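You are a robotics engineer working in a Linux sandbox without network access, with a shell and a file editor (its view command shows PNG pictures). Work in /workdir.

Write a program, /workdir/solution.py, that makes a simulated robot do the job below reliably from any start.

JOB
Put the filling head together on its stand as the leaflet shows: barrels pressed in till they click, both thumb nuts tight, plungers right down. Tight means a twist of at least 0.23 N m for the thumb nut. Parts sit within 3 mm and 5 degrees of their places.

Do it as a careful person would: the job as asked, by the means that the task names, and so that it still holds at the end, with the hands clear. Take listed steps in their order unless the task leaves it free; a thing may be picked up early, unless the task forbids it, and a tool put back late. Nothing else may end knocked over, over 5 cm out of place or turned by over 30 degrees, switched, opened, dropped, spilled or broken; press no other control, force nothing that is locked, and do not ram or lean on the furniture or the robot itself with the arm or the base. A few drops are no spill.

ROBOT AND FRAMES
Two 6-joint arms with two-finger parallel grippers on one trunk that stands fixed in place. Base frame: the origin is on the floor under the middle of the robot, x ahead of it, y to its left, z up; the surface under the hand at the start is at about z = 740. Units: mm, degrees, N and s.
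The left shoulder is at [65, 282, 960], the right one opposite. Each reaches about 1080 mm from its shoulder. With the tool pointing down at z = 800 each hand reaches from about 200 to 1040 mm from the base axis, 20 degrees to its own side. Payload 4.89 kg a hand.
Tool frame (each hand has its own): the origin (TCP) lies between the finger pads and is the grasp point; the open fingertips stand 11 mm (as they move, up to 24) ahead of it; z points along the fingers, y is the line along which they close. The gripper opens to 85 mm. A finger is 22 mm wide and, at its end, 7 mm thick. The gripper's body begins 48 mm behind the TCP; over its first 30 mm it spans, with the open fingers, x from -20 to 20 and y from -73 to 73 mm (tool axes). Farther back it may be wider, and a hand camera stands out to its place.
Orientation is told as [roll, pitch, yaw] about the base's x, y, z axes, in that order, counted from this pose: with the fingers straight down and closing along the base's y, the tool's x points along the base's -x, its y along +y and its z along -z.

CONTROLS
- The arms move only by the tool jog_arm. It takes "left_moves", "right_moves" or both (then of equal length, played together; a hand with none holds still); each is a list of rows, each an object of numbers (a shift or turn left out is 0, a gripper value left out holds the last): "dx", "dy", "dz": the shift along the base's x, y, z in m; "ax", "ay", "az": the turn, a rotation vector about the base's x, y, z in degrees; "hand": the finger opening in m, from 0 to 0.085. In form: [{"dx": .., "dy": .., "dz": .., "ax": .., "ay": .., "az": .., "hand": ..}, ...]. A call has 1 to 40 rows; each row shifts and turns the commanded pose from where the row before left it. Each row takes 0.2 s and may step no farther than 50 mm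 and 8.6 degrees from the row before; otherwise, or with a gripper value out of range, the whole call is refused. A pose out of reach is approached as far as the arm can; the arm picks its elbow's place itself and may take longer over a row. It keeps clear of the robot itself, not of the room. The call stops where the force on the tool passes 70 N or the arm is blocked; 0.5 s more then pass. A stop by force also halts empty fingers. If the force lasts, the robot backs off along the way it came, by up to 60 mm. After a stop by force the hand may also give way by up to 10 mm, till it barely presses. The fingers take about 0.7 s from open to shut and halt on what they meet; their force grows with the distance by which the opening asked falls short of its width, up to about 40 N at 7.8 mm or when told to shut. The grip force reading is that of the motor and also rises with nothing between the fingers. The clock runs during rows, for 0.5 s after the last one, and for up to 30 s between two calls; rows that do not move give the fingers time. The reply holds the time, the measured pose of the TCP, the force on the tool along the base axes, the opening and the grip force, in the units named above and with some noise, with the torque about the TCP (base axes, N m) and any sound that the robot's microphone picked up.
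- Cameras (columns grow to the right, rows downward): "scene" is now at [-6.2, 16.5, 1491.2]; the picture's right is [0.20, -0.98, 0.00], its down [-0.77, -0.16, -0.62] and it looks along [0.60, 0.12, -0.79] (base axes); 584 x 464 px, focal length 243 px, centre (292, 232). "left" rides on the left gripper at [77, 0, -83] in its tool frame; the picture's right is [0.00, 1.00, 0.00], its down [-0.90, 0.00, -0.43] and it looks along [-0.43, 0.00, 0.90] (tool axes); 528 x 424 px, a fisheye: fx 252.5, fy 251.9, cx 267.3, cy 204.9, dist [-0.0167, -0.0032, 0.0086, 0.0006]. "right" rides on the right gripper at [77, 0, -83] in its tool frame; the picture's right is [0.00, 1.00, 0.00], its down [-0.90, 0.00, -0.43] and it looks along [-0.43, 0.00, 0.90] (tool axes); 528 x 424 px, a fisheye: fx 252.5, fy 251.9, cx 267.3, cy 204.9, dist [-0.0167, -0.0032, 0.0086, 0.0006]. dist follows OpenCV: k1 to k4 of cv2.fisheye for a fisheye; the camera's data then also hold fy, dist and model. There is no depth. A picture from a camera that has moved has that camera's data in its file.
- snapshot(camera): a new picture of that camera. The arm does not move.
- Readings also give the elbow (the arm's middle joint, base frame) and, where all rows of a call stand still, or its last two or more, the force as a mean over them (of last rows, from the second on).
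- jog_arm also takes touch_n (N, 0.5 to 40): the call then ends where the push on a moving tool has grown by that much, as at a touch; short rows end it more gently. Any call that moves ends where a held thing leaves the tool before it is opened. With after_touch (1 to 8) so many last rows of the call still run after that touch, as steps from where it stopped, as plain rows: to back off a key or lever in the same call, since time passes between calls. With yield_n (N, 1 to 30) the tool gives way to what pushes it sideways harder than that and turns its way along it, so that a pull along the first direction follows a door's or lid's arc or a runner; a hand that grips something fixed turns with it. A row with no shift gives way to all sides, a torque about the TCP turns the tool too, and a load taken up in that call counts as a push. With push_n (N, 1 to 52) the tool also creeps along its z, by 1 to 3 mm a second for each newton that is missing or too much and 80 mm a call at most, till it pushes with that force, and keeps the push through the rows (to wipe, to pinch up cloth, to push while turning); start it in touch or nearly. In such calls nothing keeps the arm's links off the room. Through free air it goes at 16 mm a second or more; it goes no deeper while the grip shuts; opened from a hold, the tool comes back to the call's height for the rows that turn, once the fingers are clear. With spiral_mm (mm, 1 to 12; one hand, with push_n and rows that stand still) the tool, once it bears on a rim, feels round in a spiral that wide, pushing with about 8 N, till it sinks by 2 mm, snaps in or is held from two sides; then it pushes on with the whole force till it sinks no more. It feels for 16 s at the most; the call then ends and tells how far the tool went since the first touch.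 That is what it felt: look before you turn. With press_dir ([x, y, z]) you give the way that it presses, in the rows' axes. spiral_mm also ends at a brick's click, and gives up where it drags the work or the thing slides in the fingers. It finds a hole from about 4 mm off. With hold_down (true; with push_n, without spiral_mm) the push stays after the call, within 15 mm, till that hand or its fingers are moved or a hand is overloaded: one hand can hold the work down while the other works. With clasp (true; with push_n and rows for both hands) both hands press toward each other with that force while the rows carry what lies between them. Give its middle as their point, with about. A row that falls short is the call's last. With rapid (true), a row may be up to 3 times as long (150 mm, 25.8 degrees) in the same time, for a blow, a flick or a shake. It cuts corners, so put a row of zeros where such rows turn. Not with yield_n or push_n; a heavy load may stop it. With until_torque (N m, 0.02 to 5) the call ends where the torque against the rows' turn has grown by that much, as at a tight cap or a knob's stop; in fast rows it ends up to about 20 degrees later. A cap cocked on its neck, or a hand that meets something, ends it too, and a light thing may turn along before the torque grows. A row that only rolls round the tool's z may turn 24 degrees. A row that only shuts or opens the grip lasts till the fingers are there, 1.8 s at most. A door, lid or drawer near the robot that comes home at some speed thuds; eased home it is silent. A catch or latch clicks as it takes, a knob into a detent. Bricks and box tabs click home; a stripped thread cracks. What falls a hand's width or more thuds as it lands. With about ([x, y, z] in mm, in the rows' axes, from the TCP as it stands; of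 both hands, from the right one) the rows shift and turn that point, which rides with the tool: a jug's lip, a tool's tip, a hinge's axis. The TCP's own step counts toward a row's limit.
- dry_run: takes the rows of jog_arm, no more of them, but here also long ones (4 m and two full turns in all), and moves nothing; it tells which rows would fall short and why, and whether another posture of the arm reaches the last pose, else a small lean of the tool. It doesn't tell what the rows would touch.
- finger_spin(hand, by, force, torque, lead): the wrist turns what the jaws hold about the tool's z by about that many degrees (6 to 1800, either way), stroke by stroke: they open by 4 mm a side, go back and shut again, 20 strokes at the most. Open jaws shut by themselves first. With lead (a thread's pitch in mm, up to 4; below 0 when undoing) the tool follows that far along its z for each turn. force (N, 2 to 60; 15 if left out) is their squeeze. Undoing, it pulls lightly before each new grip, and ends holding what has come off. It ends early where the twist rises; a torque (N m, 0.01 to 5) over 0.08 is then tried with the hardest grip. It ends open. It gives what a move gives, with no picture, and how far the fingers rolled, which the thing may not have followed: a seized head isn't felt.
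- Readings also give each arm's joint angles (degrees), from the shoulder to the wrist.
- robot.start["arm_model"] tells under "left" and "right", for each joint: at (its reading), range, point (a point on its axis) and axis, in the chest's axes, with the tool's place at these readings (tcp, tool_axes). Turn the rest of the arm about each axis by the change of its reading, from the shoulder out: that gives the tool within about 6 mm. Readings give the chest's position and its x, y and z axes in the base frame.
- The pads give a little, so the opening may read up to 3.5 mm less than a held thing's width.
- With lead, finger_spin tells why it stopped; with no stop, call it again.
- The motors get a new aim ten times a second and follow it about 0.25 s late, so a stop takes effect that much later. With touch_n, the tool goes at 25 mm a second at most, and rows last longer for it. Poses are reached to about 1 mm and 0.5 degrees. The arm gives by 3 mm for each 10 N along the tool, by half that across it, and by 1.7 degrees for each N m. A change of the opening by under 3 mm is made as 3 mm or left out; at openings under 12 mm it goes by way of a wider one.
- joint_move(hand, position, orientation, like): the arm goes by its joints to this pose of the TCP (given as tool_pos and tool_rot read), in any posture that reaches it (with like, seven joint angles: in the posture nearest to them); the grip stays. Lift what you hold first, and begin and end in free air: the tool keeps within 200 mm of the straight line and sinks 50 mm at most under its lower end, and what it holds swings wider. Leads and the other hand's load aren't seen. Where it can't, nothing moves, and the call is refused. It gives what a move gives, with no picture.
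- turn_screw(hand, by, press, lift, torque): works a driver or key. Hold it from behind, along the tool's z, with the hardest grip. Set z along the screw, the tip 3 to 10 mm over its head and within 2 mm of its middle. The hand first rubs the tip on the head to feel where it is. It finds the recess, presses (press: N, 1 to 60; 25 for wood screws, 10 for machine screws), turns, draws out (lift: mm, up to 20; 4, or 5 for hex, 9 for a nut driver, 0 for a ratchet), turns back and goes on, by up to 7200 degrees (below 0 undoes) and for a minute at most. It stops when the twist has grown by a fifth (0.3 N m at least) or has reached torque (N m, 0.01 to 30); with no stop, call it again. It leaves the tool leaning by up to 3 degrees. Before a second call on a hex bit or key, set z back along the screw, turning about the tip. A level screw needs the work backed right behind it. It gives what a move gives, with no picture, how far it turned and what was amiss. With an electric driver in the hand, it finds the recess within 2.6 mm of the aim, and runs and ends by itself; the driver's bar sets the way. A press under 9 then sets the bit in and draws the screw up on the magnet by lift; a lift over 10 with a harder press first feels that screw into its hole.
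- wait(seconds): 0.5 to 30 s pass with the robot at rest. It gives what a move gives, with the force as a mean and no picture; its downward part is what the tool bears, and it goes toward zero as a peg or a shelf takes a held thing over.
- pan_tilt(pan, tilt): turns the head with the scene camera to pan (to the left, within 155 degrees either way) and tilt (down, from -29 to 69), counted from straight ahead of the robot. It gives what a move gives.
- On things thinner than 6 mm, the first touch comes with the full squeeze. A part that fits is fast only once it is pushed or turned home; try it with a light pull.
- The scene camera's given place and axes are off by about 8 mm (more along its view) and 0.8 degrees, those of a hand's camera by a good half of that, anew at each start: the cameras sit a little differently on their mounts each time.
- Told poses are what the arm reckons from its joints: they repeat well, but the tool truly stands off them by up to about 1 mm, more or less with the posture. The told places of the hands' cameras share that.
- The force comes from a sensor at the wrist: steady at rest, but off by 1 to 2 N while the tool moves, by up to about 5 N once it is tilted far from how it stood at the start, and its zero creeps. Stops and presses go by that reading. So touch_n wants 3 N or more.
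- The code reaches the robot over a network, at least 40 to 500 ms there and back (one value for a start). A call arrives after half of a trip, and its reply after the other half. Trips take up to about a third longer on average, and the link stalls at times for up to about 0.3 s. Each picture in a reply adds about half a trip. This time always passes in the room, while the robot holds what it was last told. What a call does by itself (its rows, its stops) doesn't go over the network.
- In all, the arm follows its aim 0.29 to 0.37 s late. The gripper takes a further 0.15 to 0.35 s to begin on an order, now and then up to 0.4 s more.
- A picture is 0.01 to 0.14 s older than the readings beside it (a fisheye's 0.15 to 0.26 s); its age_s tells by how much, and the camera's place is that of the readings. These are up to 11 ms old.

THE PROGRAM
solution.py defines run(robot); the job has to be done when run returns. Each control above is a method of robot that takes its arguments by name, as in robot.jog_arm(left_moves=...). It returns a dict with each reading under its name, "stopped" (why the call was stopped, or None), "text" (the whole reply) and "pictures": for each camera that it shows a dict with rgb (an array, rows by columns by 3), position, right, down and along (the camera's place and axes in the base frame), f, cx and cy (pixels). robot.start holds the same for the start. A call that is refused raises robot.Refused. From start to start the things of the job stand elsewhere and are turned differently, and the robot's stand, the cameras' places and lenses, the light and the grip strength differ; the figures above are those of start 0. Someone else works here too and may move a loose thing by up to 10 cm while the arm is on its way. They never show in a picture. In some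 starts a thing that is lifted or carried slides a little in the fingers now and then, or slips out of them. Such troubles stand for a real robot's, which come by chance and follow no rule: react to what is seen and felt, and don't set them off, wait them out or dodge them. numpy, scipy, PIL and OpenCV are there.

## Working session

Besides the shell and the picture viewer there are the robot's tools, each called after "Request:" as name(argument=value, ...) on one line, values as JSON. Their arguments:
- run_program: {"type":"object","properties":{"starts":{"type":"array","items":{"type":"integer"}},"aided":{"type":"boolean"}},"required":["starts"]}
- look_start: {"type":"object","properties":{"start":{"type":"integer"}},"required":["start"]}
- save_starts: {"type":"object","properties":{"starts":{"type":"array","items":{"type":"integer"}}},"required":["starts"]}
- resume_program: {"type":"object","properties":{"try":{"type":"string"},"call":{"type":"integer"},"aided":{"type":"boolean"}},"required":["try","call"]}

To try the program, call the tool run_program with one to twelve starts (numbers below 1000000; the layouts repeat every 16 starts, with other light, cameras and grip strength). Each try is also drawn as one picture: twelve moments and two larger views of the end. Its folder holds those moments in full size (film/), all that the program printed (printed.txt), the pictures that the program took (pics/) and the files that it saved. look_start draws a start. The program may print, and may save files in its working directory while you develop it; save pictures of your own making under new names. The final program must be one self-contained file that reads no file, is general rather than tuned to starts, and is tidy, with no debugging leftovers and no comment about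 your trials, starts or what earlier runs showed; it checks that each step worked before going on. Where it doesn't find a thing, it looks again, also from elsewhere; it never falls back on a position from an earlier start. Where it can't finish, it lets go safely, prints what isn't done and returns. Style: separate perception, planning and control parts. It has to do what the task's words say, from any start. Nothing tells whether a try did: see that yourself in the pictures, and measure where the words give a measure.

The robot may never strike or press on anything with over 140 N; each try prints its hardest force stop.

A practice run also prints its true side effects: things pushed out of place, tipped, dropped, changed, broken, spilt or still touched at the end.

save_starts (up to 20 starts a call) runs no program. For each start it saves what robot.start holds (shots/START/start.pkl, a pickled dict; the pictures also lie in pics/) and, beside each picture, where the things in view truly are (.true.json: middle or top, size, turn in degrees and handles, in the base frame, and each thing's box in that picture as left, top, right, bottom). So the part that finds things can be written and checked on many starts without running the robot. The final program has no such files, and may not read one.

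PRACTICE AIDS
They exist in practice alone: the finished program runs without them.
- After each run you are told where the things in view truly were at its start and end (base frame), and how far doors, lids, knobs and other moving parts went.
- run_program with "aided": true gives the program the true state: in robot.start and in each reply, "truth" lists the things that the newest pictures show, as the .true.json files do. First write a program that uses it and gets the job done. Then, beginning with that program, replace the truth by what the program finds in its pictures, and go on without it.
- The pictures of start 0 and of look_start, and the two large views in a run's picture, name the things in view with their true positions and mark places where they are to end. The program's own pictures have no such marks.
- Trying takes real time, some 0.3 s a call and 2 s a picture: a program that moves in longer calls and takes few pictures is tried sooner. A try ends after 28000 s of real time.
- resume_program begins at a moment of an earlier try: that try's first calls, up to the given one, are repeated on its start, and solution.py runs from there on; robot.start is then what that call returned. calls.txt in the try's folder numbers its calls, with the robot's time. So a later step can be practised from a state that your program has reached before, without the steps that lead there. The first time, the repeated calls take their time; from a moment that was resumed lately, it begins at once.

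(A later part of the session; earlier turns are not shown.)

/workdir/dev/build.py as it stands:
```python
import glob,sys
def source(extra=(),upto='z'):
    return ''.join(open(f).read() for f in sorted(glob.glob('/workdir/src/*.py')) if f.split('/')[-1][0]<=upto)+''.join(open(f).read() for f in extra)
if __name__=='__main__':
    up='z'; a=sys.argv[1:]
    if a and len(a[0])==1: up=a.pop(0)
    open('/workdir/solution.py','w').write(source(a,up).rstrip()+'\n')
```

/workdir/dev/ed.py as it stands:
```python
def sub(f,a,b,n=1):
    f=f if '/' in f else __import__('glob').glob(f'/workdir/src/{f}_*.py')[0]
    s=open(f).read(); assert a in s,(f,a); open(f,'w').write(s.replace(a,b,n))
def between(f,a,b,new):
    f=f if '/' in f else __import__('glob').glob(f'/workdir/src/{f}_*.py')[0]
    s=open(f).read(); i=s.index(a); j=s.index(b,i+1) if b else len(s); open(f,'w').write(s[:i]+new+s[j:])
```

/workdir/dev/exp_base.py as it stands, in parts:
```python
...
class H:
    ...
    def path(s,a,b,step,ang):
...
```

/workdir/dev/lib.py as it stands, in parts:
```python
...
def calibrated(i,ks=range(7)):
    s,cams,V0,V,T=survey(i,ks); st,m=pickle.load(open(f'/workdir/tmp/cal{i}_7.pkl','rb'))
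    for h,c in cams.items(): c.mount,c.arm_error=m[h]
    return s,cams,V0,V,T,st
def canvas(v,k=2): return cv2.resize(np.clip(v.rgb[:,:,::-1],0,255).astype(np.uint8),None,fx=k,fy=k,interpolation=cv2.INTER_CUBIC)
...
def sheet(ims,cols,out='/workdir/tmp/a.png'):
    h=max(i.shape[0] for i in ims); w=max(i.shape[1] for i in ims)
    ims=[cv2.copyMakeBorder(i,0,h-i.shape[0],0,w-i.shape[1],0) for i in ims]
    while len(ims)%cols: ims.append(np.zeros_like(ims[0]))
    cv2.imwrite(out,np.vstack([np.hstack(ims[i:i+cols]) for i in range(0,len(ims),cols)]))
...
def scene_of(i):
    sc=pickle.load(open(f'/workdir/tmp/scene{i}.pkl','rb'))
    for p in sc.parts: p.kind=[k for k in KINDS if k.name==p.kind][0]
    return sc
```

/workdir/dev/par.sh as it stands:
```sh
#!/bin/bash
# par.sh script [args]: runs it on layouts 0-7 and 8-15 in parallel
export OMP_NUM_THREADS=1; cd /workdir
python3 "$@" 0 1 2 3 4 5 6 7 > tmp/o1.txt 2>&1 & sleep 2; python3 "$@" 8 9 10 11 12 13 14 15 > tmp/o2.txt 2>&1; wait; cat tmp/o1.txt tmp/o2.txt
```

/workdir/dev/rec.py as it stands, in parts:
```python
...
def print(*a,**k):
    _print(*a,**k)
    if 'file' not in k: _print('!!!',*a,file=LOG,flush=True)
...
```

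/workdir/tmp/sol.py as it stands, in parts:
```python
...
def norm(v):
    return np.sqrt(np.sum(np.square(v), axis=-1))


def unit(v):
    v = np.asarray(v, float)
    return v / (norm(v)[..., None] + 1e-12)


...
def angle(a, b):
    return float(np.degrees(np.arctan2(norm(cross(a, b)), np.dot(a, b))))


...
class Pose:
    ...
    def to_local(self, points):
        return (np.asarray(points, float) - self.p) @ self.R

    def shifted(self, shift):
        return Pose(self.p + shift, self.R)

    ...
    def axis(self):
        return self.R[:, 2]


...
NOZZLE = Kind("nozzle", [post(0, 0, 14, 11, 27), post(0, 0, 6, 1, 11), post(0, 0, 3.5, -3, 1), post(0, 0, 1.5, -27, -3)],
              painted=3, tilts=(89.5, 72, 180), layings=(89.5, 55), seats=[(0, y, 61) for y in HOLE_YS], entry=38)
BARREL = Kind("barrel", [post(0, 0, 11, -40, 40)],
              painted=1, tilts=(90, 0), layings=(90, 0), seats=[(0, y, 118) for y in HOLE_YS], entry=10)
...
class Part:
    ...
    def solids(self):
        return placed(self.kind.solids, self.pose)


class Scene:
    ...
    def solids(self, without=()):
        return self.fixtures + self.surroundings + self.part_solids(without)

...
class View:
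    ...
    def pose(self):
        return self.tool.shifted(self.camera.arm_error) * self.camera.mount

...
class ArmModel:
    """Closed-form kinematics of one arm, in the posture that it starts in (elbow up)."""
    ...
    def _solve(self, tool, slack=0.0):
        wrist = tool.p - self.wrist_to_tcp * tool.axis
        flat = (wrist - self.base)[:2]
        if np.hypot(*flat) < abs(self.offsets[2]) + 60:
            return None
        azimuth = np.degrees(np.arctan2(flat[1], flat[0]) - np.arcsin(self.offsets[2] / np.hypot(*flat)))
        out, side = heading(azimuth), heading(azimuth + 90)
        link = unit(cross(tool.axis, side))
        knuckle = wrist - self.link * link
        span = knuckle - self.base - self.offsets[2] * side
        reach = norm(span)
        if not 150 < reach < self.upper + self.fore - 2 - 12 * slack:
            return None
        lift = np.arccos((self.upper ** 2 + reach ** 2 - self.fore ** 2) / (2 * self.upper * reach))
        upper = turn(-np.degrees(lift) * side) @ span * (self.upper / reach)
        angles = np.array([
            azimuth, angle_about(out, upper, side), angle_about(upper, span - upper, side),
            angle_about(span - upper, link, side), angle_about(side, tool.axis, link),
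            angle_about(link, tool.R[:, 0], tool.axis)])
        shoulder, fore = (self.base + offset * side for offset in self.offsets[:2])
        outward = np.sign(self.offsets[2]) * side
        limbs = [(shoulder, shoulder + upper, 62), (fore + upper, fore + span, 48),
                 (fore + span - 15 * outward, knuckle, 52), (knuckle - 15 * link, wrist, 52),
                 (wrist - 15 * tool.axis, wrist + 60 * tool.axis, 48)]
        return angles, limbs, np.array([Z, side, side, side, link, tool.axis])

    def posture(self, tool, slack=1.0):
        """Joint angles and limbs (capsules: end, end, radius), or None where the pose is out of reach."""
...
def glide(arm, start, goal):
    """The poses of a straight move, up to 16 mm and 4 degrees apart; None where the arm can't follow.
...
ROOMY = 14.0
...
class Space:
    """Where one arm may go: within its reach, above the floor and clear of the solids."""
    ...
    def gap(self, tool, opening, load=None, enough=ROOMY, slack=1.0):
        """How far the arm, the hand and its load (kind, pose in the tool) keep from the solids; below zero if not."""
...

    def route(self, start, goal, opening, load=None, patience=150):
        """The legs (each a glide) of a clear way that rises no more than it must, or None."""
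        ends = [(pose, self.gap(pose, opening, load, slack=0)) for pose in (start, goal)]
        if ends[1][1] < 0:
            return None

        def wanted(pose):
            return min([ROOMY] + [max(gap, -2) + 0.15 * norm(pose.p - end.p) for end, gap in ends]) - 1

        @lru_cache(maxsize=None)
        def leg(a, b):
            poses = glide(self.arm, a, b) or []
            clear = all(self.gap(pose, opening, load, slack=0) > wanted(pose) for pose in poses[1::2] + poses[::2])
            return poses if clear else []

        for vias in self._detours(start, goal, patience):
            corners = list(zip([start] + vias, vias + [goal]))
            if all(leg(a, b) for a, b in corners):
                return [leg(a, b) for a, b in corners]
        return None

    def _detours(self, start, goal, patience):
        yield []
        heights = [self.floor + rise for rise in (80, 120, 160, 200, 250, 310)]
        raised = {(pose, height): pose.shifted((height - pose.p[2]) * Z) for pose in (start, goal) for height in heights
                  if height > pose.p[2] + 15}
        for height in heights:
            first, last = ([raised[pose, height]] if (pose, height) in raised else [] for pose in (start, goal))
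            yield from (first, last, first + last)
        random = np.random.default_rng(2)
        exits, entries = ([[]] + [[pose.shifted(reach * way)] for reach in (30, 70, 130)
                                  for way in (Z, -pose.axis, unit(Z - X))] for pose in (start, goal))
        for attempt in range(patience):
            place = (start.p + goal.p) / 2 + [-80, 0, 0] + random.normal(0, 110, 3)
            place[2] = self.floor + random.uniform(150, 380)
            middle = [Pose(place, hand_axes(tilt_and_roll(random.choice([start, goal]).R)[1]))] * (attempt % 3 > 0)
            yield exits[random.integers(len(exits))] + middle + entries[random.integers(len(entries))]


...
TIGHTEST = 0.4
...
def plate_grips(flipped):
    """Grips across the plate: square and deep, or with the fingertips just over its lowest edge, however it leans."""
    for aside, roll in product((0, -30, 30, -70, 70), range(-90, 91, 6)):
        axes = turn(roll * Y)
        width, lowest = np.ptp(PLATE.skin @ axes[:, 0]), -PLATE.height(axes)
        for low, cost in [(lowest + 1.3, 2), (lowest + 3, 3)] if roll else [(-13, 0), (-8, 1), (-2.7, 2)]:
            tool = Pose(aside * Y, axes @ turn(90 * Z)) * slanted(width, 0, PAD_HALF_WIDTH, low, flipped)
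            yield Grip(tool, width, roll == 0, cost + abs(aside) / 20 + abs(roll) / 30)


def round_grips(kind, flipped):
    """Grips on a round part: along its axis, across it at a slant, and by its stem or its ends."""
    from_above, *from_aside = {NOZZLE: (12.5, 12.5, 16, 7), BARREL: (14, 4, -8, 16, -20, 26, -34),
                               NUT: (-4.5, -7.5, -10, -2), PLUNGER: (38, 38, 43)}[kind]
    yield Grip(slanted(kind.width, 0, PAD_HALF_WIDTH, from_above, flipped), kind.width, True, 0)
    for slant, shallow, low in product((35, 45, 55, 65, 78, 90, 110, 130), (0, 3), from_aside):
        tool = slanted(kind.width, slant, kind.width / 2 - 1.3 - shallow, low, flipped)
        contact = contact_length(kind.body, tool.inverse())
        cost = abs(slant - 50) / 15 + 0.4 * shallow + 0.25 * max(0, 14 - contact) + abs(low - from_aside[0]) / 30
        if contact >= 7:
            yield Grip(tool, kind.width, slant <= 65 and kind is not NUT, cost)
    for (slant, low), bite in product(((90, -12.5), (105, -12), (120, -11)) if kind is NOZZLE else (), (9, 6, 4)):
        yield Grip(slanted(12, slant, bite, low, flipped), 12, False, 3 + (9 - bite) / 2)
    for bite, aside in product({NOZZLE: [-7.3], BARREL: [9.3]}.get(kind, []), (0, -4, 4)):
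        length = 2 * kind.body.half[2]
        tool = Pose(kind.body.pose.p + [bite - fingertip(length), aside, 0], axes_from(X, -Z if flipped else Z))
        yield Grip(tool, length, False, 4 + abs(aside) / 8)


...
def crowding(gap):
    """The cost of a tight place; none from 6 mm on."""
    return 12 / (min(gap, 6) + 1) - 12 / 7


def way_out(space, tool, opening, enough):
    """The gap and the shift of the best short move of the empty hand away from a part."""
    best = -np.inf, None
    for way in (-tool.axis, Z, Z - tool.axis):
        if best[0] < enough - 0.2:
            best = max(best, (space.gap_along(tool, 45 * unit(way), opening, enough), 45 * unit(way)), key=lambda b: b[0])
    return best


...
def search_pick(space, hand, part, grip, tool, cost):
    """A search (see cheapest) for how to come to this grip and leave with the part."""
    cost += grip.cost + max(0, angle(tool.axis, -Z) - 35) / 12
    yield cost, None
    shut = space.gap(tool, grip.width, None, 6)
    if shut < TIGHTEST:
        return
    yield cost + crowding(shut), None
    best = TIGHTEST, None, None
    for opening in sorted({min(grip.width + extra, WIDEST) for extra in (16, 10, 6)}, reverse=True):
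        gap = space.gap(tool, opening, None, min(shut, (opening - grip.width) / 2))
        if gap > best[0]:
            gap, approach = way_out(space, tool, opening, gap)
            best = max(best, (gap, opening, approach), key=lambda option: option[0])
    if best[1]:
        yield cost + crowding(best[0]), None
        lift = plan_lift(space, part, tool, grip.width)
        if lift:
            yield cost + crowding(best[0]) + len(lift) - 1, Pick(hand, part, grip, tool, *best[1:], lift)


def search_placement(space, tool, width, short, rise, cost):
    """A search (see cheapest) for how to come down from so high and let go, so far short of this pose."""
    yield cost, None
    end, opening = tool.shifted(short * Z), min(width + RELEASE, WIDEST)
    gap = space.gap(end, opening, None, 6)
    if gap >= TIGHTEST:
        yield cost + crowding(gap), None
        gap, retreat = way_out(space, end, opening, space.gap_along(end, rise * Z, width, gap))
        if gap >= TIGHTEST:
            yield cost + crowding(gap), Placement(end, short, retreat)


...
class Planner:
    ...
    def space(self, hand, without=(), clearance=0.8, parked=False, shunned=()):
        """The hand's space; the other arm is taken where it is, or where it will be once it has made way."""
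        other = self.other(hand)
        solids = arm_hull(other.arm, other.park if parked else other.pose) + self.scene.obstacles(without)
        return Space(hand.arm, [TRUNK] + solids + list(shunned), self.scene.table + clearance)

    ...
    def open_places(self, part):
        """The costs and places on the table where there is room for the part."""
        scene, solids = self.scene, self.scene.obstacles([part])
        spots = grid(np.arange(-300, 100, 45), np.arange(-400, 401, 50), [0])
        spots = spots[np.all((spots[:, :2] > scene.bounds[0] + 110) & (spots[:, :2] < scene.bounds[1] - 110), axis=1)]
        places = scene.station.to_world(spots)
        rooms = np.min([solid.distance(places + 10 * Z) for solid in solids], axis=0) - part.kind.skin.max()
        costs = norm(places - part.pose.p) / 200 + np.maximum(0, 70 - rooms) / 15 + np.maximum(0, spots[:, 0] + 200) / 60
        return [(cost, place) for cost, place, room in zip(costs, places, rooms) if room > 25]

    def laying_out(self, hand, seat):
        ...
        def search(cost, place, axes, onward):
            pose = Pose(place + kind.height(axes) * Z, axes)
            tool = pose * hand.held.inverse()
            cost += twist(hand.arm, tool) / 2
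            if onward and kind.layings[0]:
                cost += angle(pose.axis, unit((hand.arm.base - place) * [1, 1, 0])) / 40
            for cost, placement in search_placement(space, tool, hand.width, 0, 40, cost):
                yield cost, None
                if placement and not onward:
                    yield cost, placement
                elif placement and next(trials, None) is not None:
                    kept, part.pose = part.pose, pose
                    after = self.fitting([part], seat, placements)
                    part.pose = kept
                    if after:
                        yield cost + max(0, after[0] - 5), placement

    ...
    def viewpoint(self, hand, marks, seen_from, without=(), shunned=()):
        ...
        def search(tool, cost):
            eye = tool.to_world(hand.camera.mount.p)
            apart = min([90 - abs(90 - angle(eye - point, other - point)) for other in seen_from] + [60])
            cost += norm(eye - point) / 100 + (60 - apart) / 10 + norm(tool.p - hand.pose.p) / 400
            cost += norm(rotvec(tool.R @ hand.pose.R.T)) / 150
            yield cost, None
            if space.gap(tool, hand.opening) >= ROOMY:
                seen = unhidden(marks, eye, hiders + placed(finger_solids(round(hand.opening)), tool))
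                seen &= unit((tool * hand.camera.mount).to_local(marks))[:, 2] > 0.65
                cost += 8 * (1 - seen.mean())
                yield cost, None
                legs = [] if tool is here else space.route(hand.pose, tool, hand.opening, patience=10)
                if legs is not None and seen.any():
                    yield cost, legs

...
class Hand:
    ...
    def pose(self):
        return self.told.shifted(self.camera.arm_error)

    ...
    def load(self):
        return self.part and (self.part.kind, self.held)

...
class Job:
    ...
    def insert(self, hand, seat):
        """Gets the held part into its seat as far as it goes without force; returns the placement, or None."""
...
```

```bash
cd /workdir && cat > tmp/t2.py <<'E'
import sys; sys.argv=[sys.argv[0],'plain']+sys.argv[1:]; sys.path.insert(0,'dev')
from lib import *
_r=Space.route
def r(s,a,b,op,load=None,patience=150):
    x=_r(s,a,b,op,load,patience)
    if x is None and patience>20:
        pa,pb=s.arm.posture(a,0),s.arm.posture(b,0)
        print('  NOROUTE',a.p.round(),'->',b.p.round(),'gaps %.1f %.1f'%(s.gap(a,op,load,slack=0),s.gap(b,op,load,slack=0)),'op%.0f'%op,bool(load),pa and pa[0].round(),pb and pb[0].round(), 'lean %.0f %.0f'%(angle(a.axis,-Z),angle(b.axis,-Z)))
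    return x
Space.route=r
exec(open('dev/mock.py').read())
E
export OMP_NUM_THREADS=1; (V=1 python3 tmp/t2.py 3 4 12 2>&1 | grep -B1 NOROUTE | uniq | cut -c1-230 | awk '!s[$0]++' > tmp/o1.txt &  V=1 python3 tmp/t2.py 6 15 2>&1 | grep -B1 NOROUTE | cut -c1-230| awk '!s[$0]++' > tmp/o2.txt; wait); sleep 20; cat tmp/o1.txt tmp/o2.txt; python3 -c "
import sys; sys.path.insert(0,'dev')
from lib import *
s=pickle.load(open('shots/0/start.pkl','rb'))
for h in('left','right'): print(ArmModel(s['arm_model'][h],s['chest position']).limits.tolist())"
```

```text
=== nozzle left direct=True at[-255.   -0.   14.] tilt89 slant55 w28 cost0.3 open44 lean34 2.5s
  NOROUTE [ 380.  480. 1120.] -> [352. -16. 811.] gaps 14.0 10.2 op32 False [-35. -27. 114.  86.  90. -35.] [ 55.  31. 106. 120. 121. -60.] lean 0 34
  NOROUTE [ 380.  480. 1120.] -> [352. -16. 811.] gaps 14.0 10.2 op44 False [-35. -27. 114.  86.  90. -35.] [ 55.  31. 106. 120. 121. -60.] lean 0 34
--
=== nozzle left direct=True at[-255.   -0.   14.] tilt89 slant65 w28 cost2.2 open44 lean24 2.6s
  NOROUTE [ 380.  480. 1120.] -> [344. -30. 811.] gaps 14.0 14.0 op44 False [-35. -27. 114.  86.  90. -35.] [ 53.  28. 108. 126. 112. -65.] lean 0 24
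=== nozzle left direct=True at[-255.   -0.   14.] tilt89 slant55 w28 cost1.7 open44 lean34 2.1s
  NOROUTE [ 380.  480. 1120.] -> [354. -11. 814.] gaps 14.0 12.1 op44 False [-35. -27. 114.  86.  90. -35.] [ 55.  30. 106. 121. 121. -61.] lean 0 34
=== nozzle left direct=True at[-255.   -0.   14.] tilt89 slant55 w28 cost0.3 open44 lean34 2.2s
=== barrel left direct=False at[106. 119.  11.] tilt90 slant78 w22 cost3.1 open38 lean16 1.0s
  NOROUTE [727. 114. 809.] -> [397. 225. 804.] gaps 10.3 14.0 op22 True [ 19.  44.  83. 133. 105. -72.] [  7.   8. 149. 168.  85. 157.] lean 16 12
Mishap: the left arm has no clear way.
  NOROUTE [727. 114. 809.] -> [434. 215. 804.] gaps 10.3 14.0 op22 True [ 19.  44.  83. 133. 105. -72.] [  9.  15. 126. 130.  88.   9.] lean 16 12
=== nozzle right direct=True at[-210. -200.   14.] tilt89 slant55 w28 cost0.3 open44 lean34 1.7s
  NOROUTE [ 433. -252.  807.] -> [667. -65. 889.] gaps -inf 14.0 op28 True None [ 35.  44.  80. 117. 145.  99.] lean 35 55
=== nozzle left direct=True at[-254.   51.   14.] tilt89 slant55 w28 cost0.3 open44 lean34 3.5s
  NOROUTE [392. 129. 888.] -> [390. 168. 803.] gaps 14.0 12.5 op33 False [ 27.   1. 136. 150.  97.  26.] [ -0.  19. 157. 195.  60. 125.] lean 15 34
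  NOROUTE [392. 129. 888.] -> [390. 168. 803.] gaps 14.0 12.5 op44 False [ 27.   1. 136. 150.  97.  26.] [ -0.  19. 157. 195.  60. 125.] lean 15 34
=== nozzle right direct=True at[-255.    0.   14.] tilt89 slant55 w28 cost0.3 open44 lean34 1.5s
  NOROUTE [ 380. -480. 1120.] -> [339. 118. 804.] gaps 14.0 7.6 op85 False [-35. -27. 114.  86.  90. -35.] [ 61.  41.  88. 109. 119. -54.] lean 0 34
  NOROUTE [ 380. -480. 1120.] -> [339. 118. 804.] gaps 14.0 7.6 op44 False [-35. -27. 114.  86.  90. -35.] [ 61.  41.  88. 109. 119. -54.] lean 0 34
--
=== nozzle right direct=True at[-255.    0.   14.] tilt89 slant45 w28 cost1.0 open44 lean44 1.6s
  NOROUTE [ 380. -480. 1120.] -> [351.  97. 811.] gaps 14.0 7.1 op44 False [-35. -27. 114.  86.  90. -35.] [ 62.  42.  86. 101. 127. -49.] lean 0 44
=== nozzle right direct=True at[-255.    0.   14.] tilt89 slant65 w28 cost1.2 open44 lean24 1.5s
  NOROUTE [ 380. -480. 1120.] -> [344. 109. 808.] gaps 14.0 14.0 op44 False [-35. -27. 114.  86.  90. -35.] [ 58.  36.  95. 119. 112. -60.] lean 0 24
=== nozzle right direct=True at[-255.    0.   14.] tilt89 slant55 w28 cost1.7 open44 lean34 1.4s
  NOROUTE [ 380. -480. 1120.] -> [342. 113. 807.] gaps 14.0 9.6 op44 False [-35. -27. 114.  86.  90. -35.] [ 61.  40.  89. 110. 119. -54.] lean 0 34
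=== nozzle right direct=True at[-254.   -0.   14.] tilt90 slant55 w28 cost0.3 open44 lean35 2.1s
  NOROUTE [ 380. -480. 1120.] -> [352.  45. 812.] gaps 14.0 12.9 op85 False [-35. -27. 114.  86.  90. -35.] [ 57.  33. 101. 117. 120. -59.] lean 0 35
  NOROUTE [ 380. -480. 1120.] -> [352.  45. 812.] gaps 14.0 12.9 op44 False [-35. -27. 114.  86.  90. -35.] [ 57.  33. 101. 117. 120. -59.] lean 0 35
=== nozzle right direct=True at[-254.   -0.   14.] tilt90 slant65 w28 cost2.2 open44 lean25 2.5s
  NOROUTE [ 380. -480. 1120.] -> [344.  59. 811.] gaps 14.0 14.0 op44 False [-35. -27. 114.  86.  90. -35.] [ 55.  31. 103. 124. 112. -63.] lean 0 25
=== nozzle right direct=True at[-254.   -0.   14.] tilt90 slant45 w28 cost0.5 open44 lean45 1.8s
  NOROUTE [ 380. -480. 1120.] -> [354.  42. 811.] gaps 14.0 5.3 op44 False [-35. -27. 114.  86.  90. -35.] [ 59.  37.  97. 109. 128. -52.] lean 0 45
=== nozzle right direct=True at[-254.   -0.   14.] tilt90 slant55 w28 cost1.7 open44 lean35 2.0s
  NOROUTE [ 380. -480. 1120.] -> [342.  62. 807.] gaps 14.0 5.9 op44 False [-35. -27. 114.  86.  90. -35.] [ 58.  35.  99. 116. 120. -57.] lean 0 35
=== nozzle left direct=True at[-255.   50.   14.] tilt90 slant55 w28 cost0.3 open44 lean35 2.8s
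  NOROUTE [ 380.  480. 1120.] -> [352.  34. 812.] gaps 14.0 4.8 op33 False [-35. -27. 114.  86.  90. -35.] [ 52.  27. 114. 126. 122. -64.] lean 0 35
  NOROUTE [ 380.  480. 1120.] -> [352.  34. 812.] gaps 14.0 4.8 op44 False [-35. -27. 114.  86.  90. -35.] [ 52.  27. 114. 126. 122. -64.] lean 0 35
[[-170.0, 170.0], [-95.0, 112.0], [2.0, 164.0], [-66.0, 273.0], [-170.0, 170.0], [-175.0, 175.0]]
[[-170.0, 170.0], [-95.0, 112.0], [2.0, 164.0], [-66.0, 273.0], [-170.0, 170.0], [-175.0, 175.0]]
```

```bash
cd /workdir && cat > tmp/t3.py <<'E'
import sys; sys.argv=[sys.argv[0],'plain']+sys.argv[1:]; sys.path.insert(0,'dev')
from lib import *
_r=Space.route; N=[0]
def r(s,a,b,op,load=None,patience=150):
    x=_r(s,a,b,op,load,patience)
    if x is None and patience>20:
        print('  NOROUTE',a.p.round(),'->',b.p.round())
        for q in (a,a.shifted(30*Z),a.shifted(70*Z),a.shifted(130*Z),b.shifted(130*Z),b.shifted(70*Z),b.shifted(30*Z),b):
            g=[Space(s.arm,[o],s.floor).gap(q,op,load,40,slack=0) for o in s.solids]; k=np.argmin(g)
            print('    ',q.p.round(),'%.1f'%g[k],k,s.solids[k].pose.p.round(),s.solids[k].half.round())
        sys.exit()
    return x
Space.route=r
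sol.Job.finish=lambda s:None
exec(open('dev/mock.py').read())
E
export OMP_NUM_THREADS=1; for i in 3 12 6; do V=1 python3 tmp/t3.py $i 2>&1 | grep -A9 NOROUTE; done
```

```text
  NOROUTE [ 380.  480. 1120.] -> [352. -16. 811.]
     [ 380.  480. 1120.] 40.0 0 [  0.   0. 800.] [150. 250. 800.]
     [ 380.  480. 1150.] 40.0 0 [  0.   0. 800.] [150. 250. 800.]
     [ 380.  480. 1190.] 40.0 0 [  0.   0. 800.] [150. 250. 800.]
     [ 380.  480. 1250.] 40.0 0 [  0.   0. 800.] [150. 250. 800.]
     [352. -16. 941.] -10.5 0 [  0.   0. 800.] [150. 250. 800.]
     [352. -16. 881.] 1.9 0 [  0.   0. 800.] [150. 250. 800.]
     [352. -16. 841.] 10.2 0 [  0.   0. 800.] [150. 250. 800.]
     [352. -16. 811.] 10.2 0 [  0.   0. 800.] [150. 250. 800.]
  NOROUTE [392. 129. 888.] -> [390. 168. 803.]
     [392. 129. 888.] 20.0 0 [  0.   0. 800.] [150. 250. 800.]
     [392. 129. 918.] 20.0 0 [  0.   0. 800.] [150. 250. 800.]
     [392. 129. 958.] 20.0 0 [  0.   0. 800.] [150. 250. 800.]
     [ 392.  129. 1018.] 20.0 0 [  0.   0. 800.] [150. 250. 800.]
     [390. 168. 933.] 12.5 0 [  0.   0. 800.] [150. 250. 800.]
     [390. 168. 873.] 12.5 0 [  0.   0. 800.] [150. 250. 800.]
     [390. 168. 833.] 12.5 0 [  0.   0. 800.] [150. 250. 800.]
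     [390. 168. 803.] 12.5 0 [  0.   0. 800.] [150. 250. 800.]
  NOROUTE [ 380. -480. 1120.] -> [339. 118. 804.]
     [ 380. -480. 1120.] 40.0 0 [  0.   0. 800.] [150. 250. 800.]
     [ 380. -480. 1150.] 40.0 0 [  0.   0. 800.] [150. 250. 800.]
     [ 380. -480. 1190.] 40.0 0 [  0.   0. 800.] [150. 250. 800.]
     [ 380. -480. 1250.] 40.0 0 [  0.   0. 800.] [150. 250. 800.]
     [339. 118. 934.] 7.5 0 [  0.   0. 800.] [150. 250. 800.]
     [339. 118. 874.] 7.6 0 [  0.   0. 800.] [150. 250. 800.]
     [339. 118. 834.] 7.6 0 [  0.   0. 800.] [150. 250. 800.]
     [339. 118. 804.] 7.6 0 [  0.   0. 800.] [150. 250. 800.]
```

```bash
cd /workdir && PYTHONPATH=dev python3 - <<'E'
from ed import *
sub('k',"if np.hypot(*flat) < abs(self.offsets[2]) + 60:","if np.hypot(*flat) < abs(self.offsets[2]) + 60 + 30 * slack:")
between('l','    def route(','    def _detours','''    def route(self, start, goal, opening, load=None, patience=60):
        """The legs (each a glide) of a clear way that rises no more than it must, or None."""
        ends = [(pose, self.gap(pose, opening, load, slack=0)) for pose in (start, goal)]
        if ends[1][1] < 0:
            return None

        def clear(pose, berth):
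            wanted = min([berth] + [max(gap, -2) + berth / 90 * norm(pose.p - end.p) for end, gap in ends])
            return self.gap(pose, opening, load, wanted, slack=0) > wanted - 1

        @lru_cache(maxsize=None)
        def leg(a, b, berth):
            poses = glide(self.arm, a, b) or []
            return poses if all(clear(pose, berth) for pose in poses[1::2] + poses[::2]) else []

        for berth in (ROOMY, ROOMY / 2.5):
            for vias in self._detours(start, goal, patience):
                corners = list(zip([start] + vias, vias + [goal]))
                if all(leg(a, b, berth) for a, b in corners):
                    return [leg(a, b, berth) for a, b in corners]
        return None

''')
sub('m','''def way_out(''','''def strain(arm, tool):
    """The cost of a pose that brings a joint close to its limit, or the wrist close to the robot's body."""
    joints, limbs = arm.posture(tool)
    margin = np.abs(arm.limits - joints[:, None]).min()
    return max(0, 16 - margin) / 4 + max(0, 260 - min(end[0] for _, end, _ in limbs[1:])) / 10


def way_out(''')
sub('m','''    if shut < TIGHTEST:
        return
''','''    if shut < TIGHTEST:
        return
    cost += strain(space.arm, tool)
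''')
sub('m','''    if gap >= TIGHTEST:
        yield cost + crowding(gap), None
        gap, retreat''','''    if gap >= TIGHTEST:
        cost += strain(space.arm, end)
        yield cost + crowding(gap), None
        gap, retreat''')
sub('m','''            if onward and kind.layings[0]:
                cost += angle(pose.axis, unit((hand.arm.base - place) * [1, 1, 0])) / 40
''','''            if onward and kind.layings[0]:
                cost += 3 * abs(pose.axis[0] + 0.3)
''')
sub('m','np.arange(-300, 100, 45)','np.arange(-310, 100, 35)')
sub('m','''                cost += 8 * (1 - seen.mean())
''','''                cost += 8 * (1 - seen.mean()) + strain(hand.arm, tool)
''')
sub('m','patience=10)','patience=6)')
E
export OMP_NUM_THREADS=1; (python3 dev/mock.py plain 3 4 12 > tmp/o1.txt &  python3 dev/mock.py plain 6 15 13 > tmp/o2.txt; wait); cut -c1-300 tmp/o1.txt tmp/o2.txt
cat > tmp/t4.py <<'E'
import sys; sys.path.insert(0,'dev')
from lib import *
sc=scene_of(8)
for p in sc.parts: print(p.kind.name,sc.station.to_local(p.pose.p).round(),p.pose.axis)
s,cams,V0,V,T,st=calibrated(8)
sheet([canvas(V[k],1) for k in (0,1,6,3)],2)
E
python3 tmp/t4.py
```

```text
3: ok t1025 calls261 snaps86 lay3 single0/12 slowest2 real52   
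4: ok t1061 calls264 snaps86 lay3 single0/12 slowest3 real83   
12: ok t1068 calls266 snaps86 lay3 single0/12 slowest3 real73   Mishap: the right arm has no clear way.
6: ok t933 calls231 snaps78 lay1 single0/12 slowest2 real49   
15: ok t1010 calls249 snaps82 lay2 single0/12 slowest4 real75   
13: ok t997 calls245 snaps80 lay2 single1/12 slowest5 real67   
guide plate [-120.    0.   19.] [ 0.02 -0.    1.  ]
plunger [  10. -171.   63.] [-0.01  0.01  1.  ]
plunger [  10. -215.   64.] [-0.  0.  1.]
plunger [   9. -259.   63.] [0.01 0.   1.  ]
nozzle [-198.   10.   14.] [0.6  0.8  0.01]
nozzle [-100.  340.   14.] [0.8  0.61 0.01]
nozzle [-253.  166.   14.] [ 1.   -0.01  0.01]
barrel [-53. 204.  11.] [-0.04  1.    0.  ]
barrel [ 91. 189.  11.] [ 0.56  0.83 -0.  ]
barrel [184. 297.  11.] [-0.47  0.88  0.  ]
thumb nut [-109. -206.    8.] [-0. -0.  1.]
thumb nut [-189. -138.    8.] [ 0. -0.  1.]
```

View /workdir/tmp/a.png

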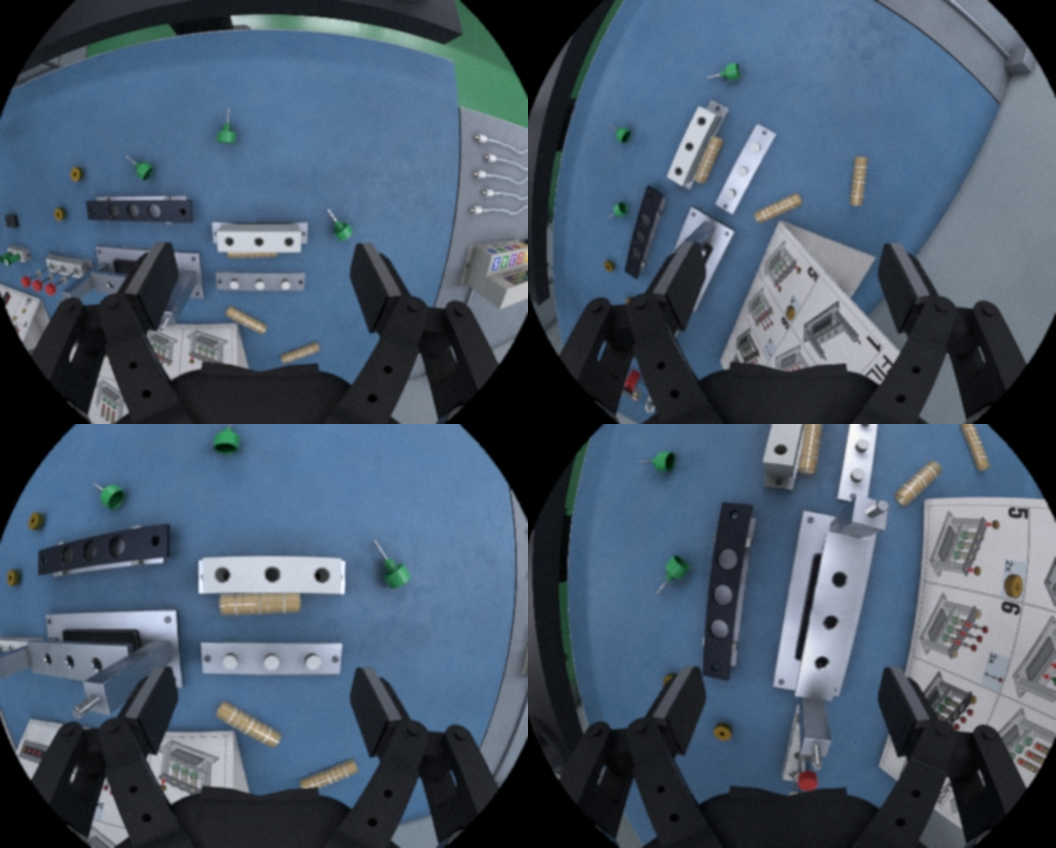

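```bash
cd /workdir && PYTHONPATH=dev python3 - <<'E'
from ed import *
sub('m','''product({NOZZLE: [-7.3], BARREL: [9.3]}.get(kind, []), (0, -4, 4)):''','''product({NOZZLE: [-7.3], BARREL: [9.3, 7, 4.5]}.get(kind, []), (0, -4, 4)):''')
sub('m','4 + abs(aside) / 8)','5 + abs(aside) / 8 - abs(bite) / 8)')
E
export OMP_NUM_THREADS=1; (V=1 python3 dev/mock.py plain 8 | grep -v '^[A-Z].* is ' > tmp/o1.txt &  V=1 python3 tmp/t2.py 12 | grep -B1 -A3 NOROUTE > tmp/o2.txt; wait); cut -c1-300 tmp/o1.txt tmp/o2.txt
```

```text
=== nozzle left direct=True at[-253.  166.   14.] tilt90 slant55 w28 cost0.3 open44 lean35 1.2s
=== nozzle left direct=True at[-100.  340.   14.] tilt89 slant55 w28 cost0.3 open44 lean34 2.1s
=== nozzle right direct=True at[-198.   10.   14.] tilt90 slant55 w28 cost0.3 open44 lean35 2.8s
=== barrel left direct=True at[183. 297.  11.] tilt90 slant55 w22 cost0.3 open38 lean35 0.4s
=== barrel left direct=True at[ 92. 189.  11.] tilt90 slant55 w22 cost0.7 open38 lean35 0.4s
=== barrel left direct=False at[-52. 203.  11.] tilt90 slant90 w80 cost4.9 open85 lean22 1.4s
=== barrel left direct=True at[-240.  200.   11.] tilt90 slant55 w22 cost0.3 open38 lean35 0.1s
=== guide plate right direct=True at[-120.    0.   19.] tilt1 slant0 w36 cost1.0 open52 lean1 0.9s
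=== thumb nut right direct=True at[-189. -138.    9.] tilt0 slant0 w28 cost0.0 open44 lean0 0.7s
=== thumb nut right direct=True at[-109. -206.    8.] tilt0 slant0 w28 cost0.0 open44 lean0 0.3s
=== plunger right direct=True at[   9. -259.   63.] tilt1 slant0 w22 cost0.0 open38 lean1 0.6s
=== plunger right direct=True at[  10. -215.   63.] tilt0 slant0 w22 cost0.0 open38 lean0 1.0s
=== plunger right direct=True at[  10. -171.   63.] tilt1 slant0 w22 cost0.0 open38 lean1 0.5s
8: ok t938 calls236 snaps78 lay1 single0/12 slowest3 real36   
```

```bash
cd /workdir && PYTHONPATH=dev python3 - <<'E'
from ed import *
sub('m','[(-13, 0), (-8, 1), (-2.7, 2)]','[(-11.5, 0), (-7, 1.5), (-2.7, 2.5)]')
E
cat > dev/parbg.sh <<'E'
#!/bin/bash
# parbg.sh script args : like par.sh, for use in long jobs
/workdir/dev/par.sh "$@" | cut -c1-700
E
chmod +x dev/parbg.sh; dev/parbg.sh dev/mock.py trouble1
```

```text
Still running in the background as job /tmp/bash_jobs.1000/25d2c79b556f (pid 4360).
```

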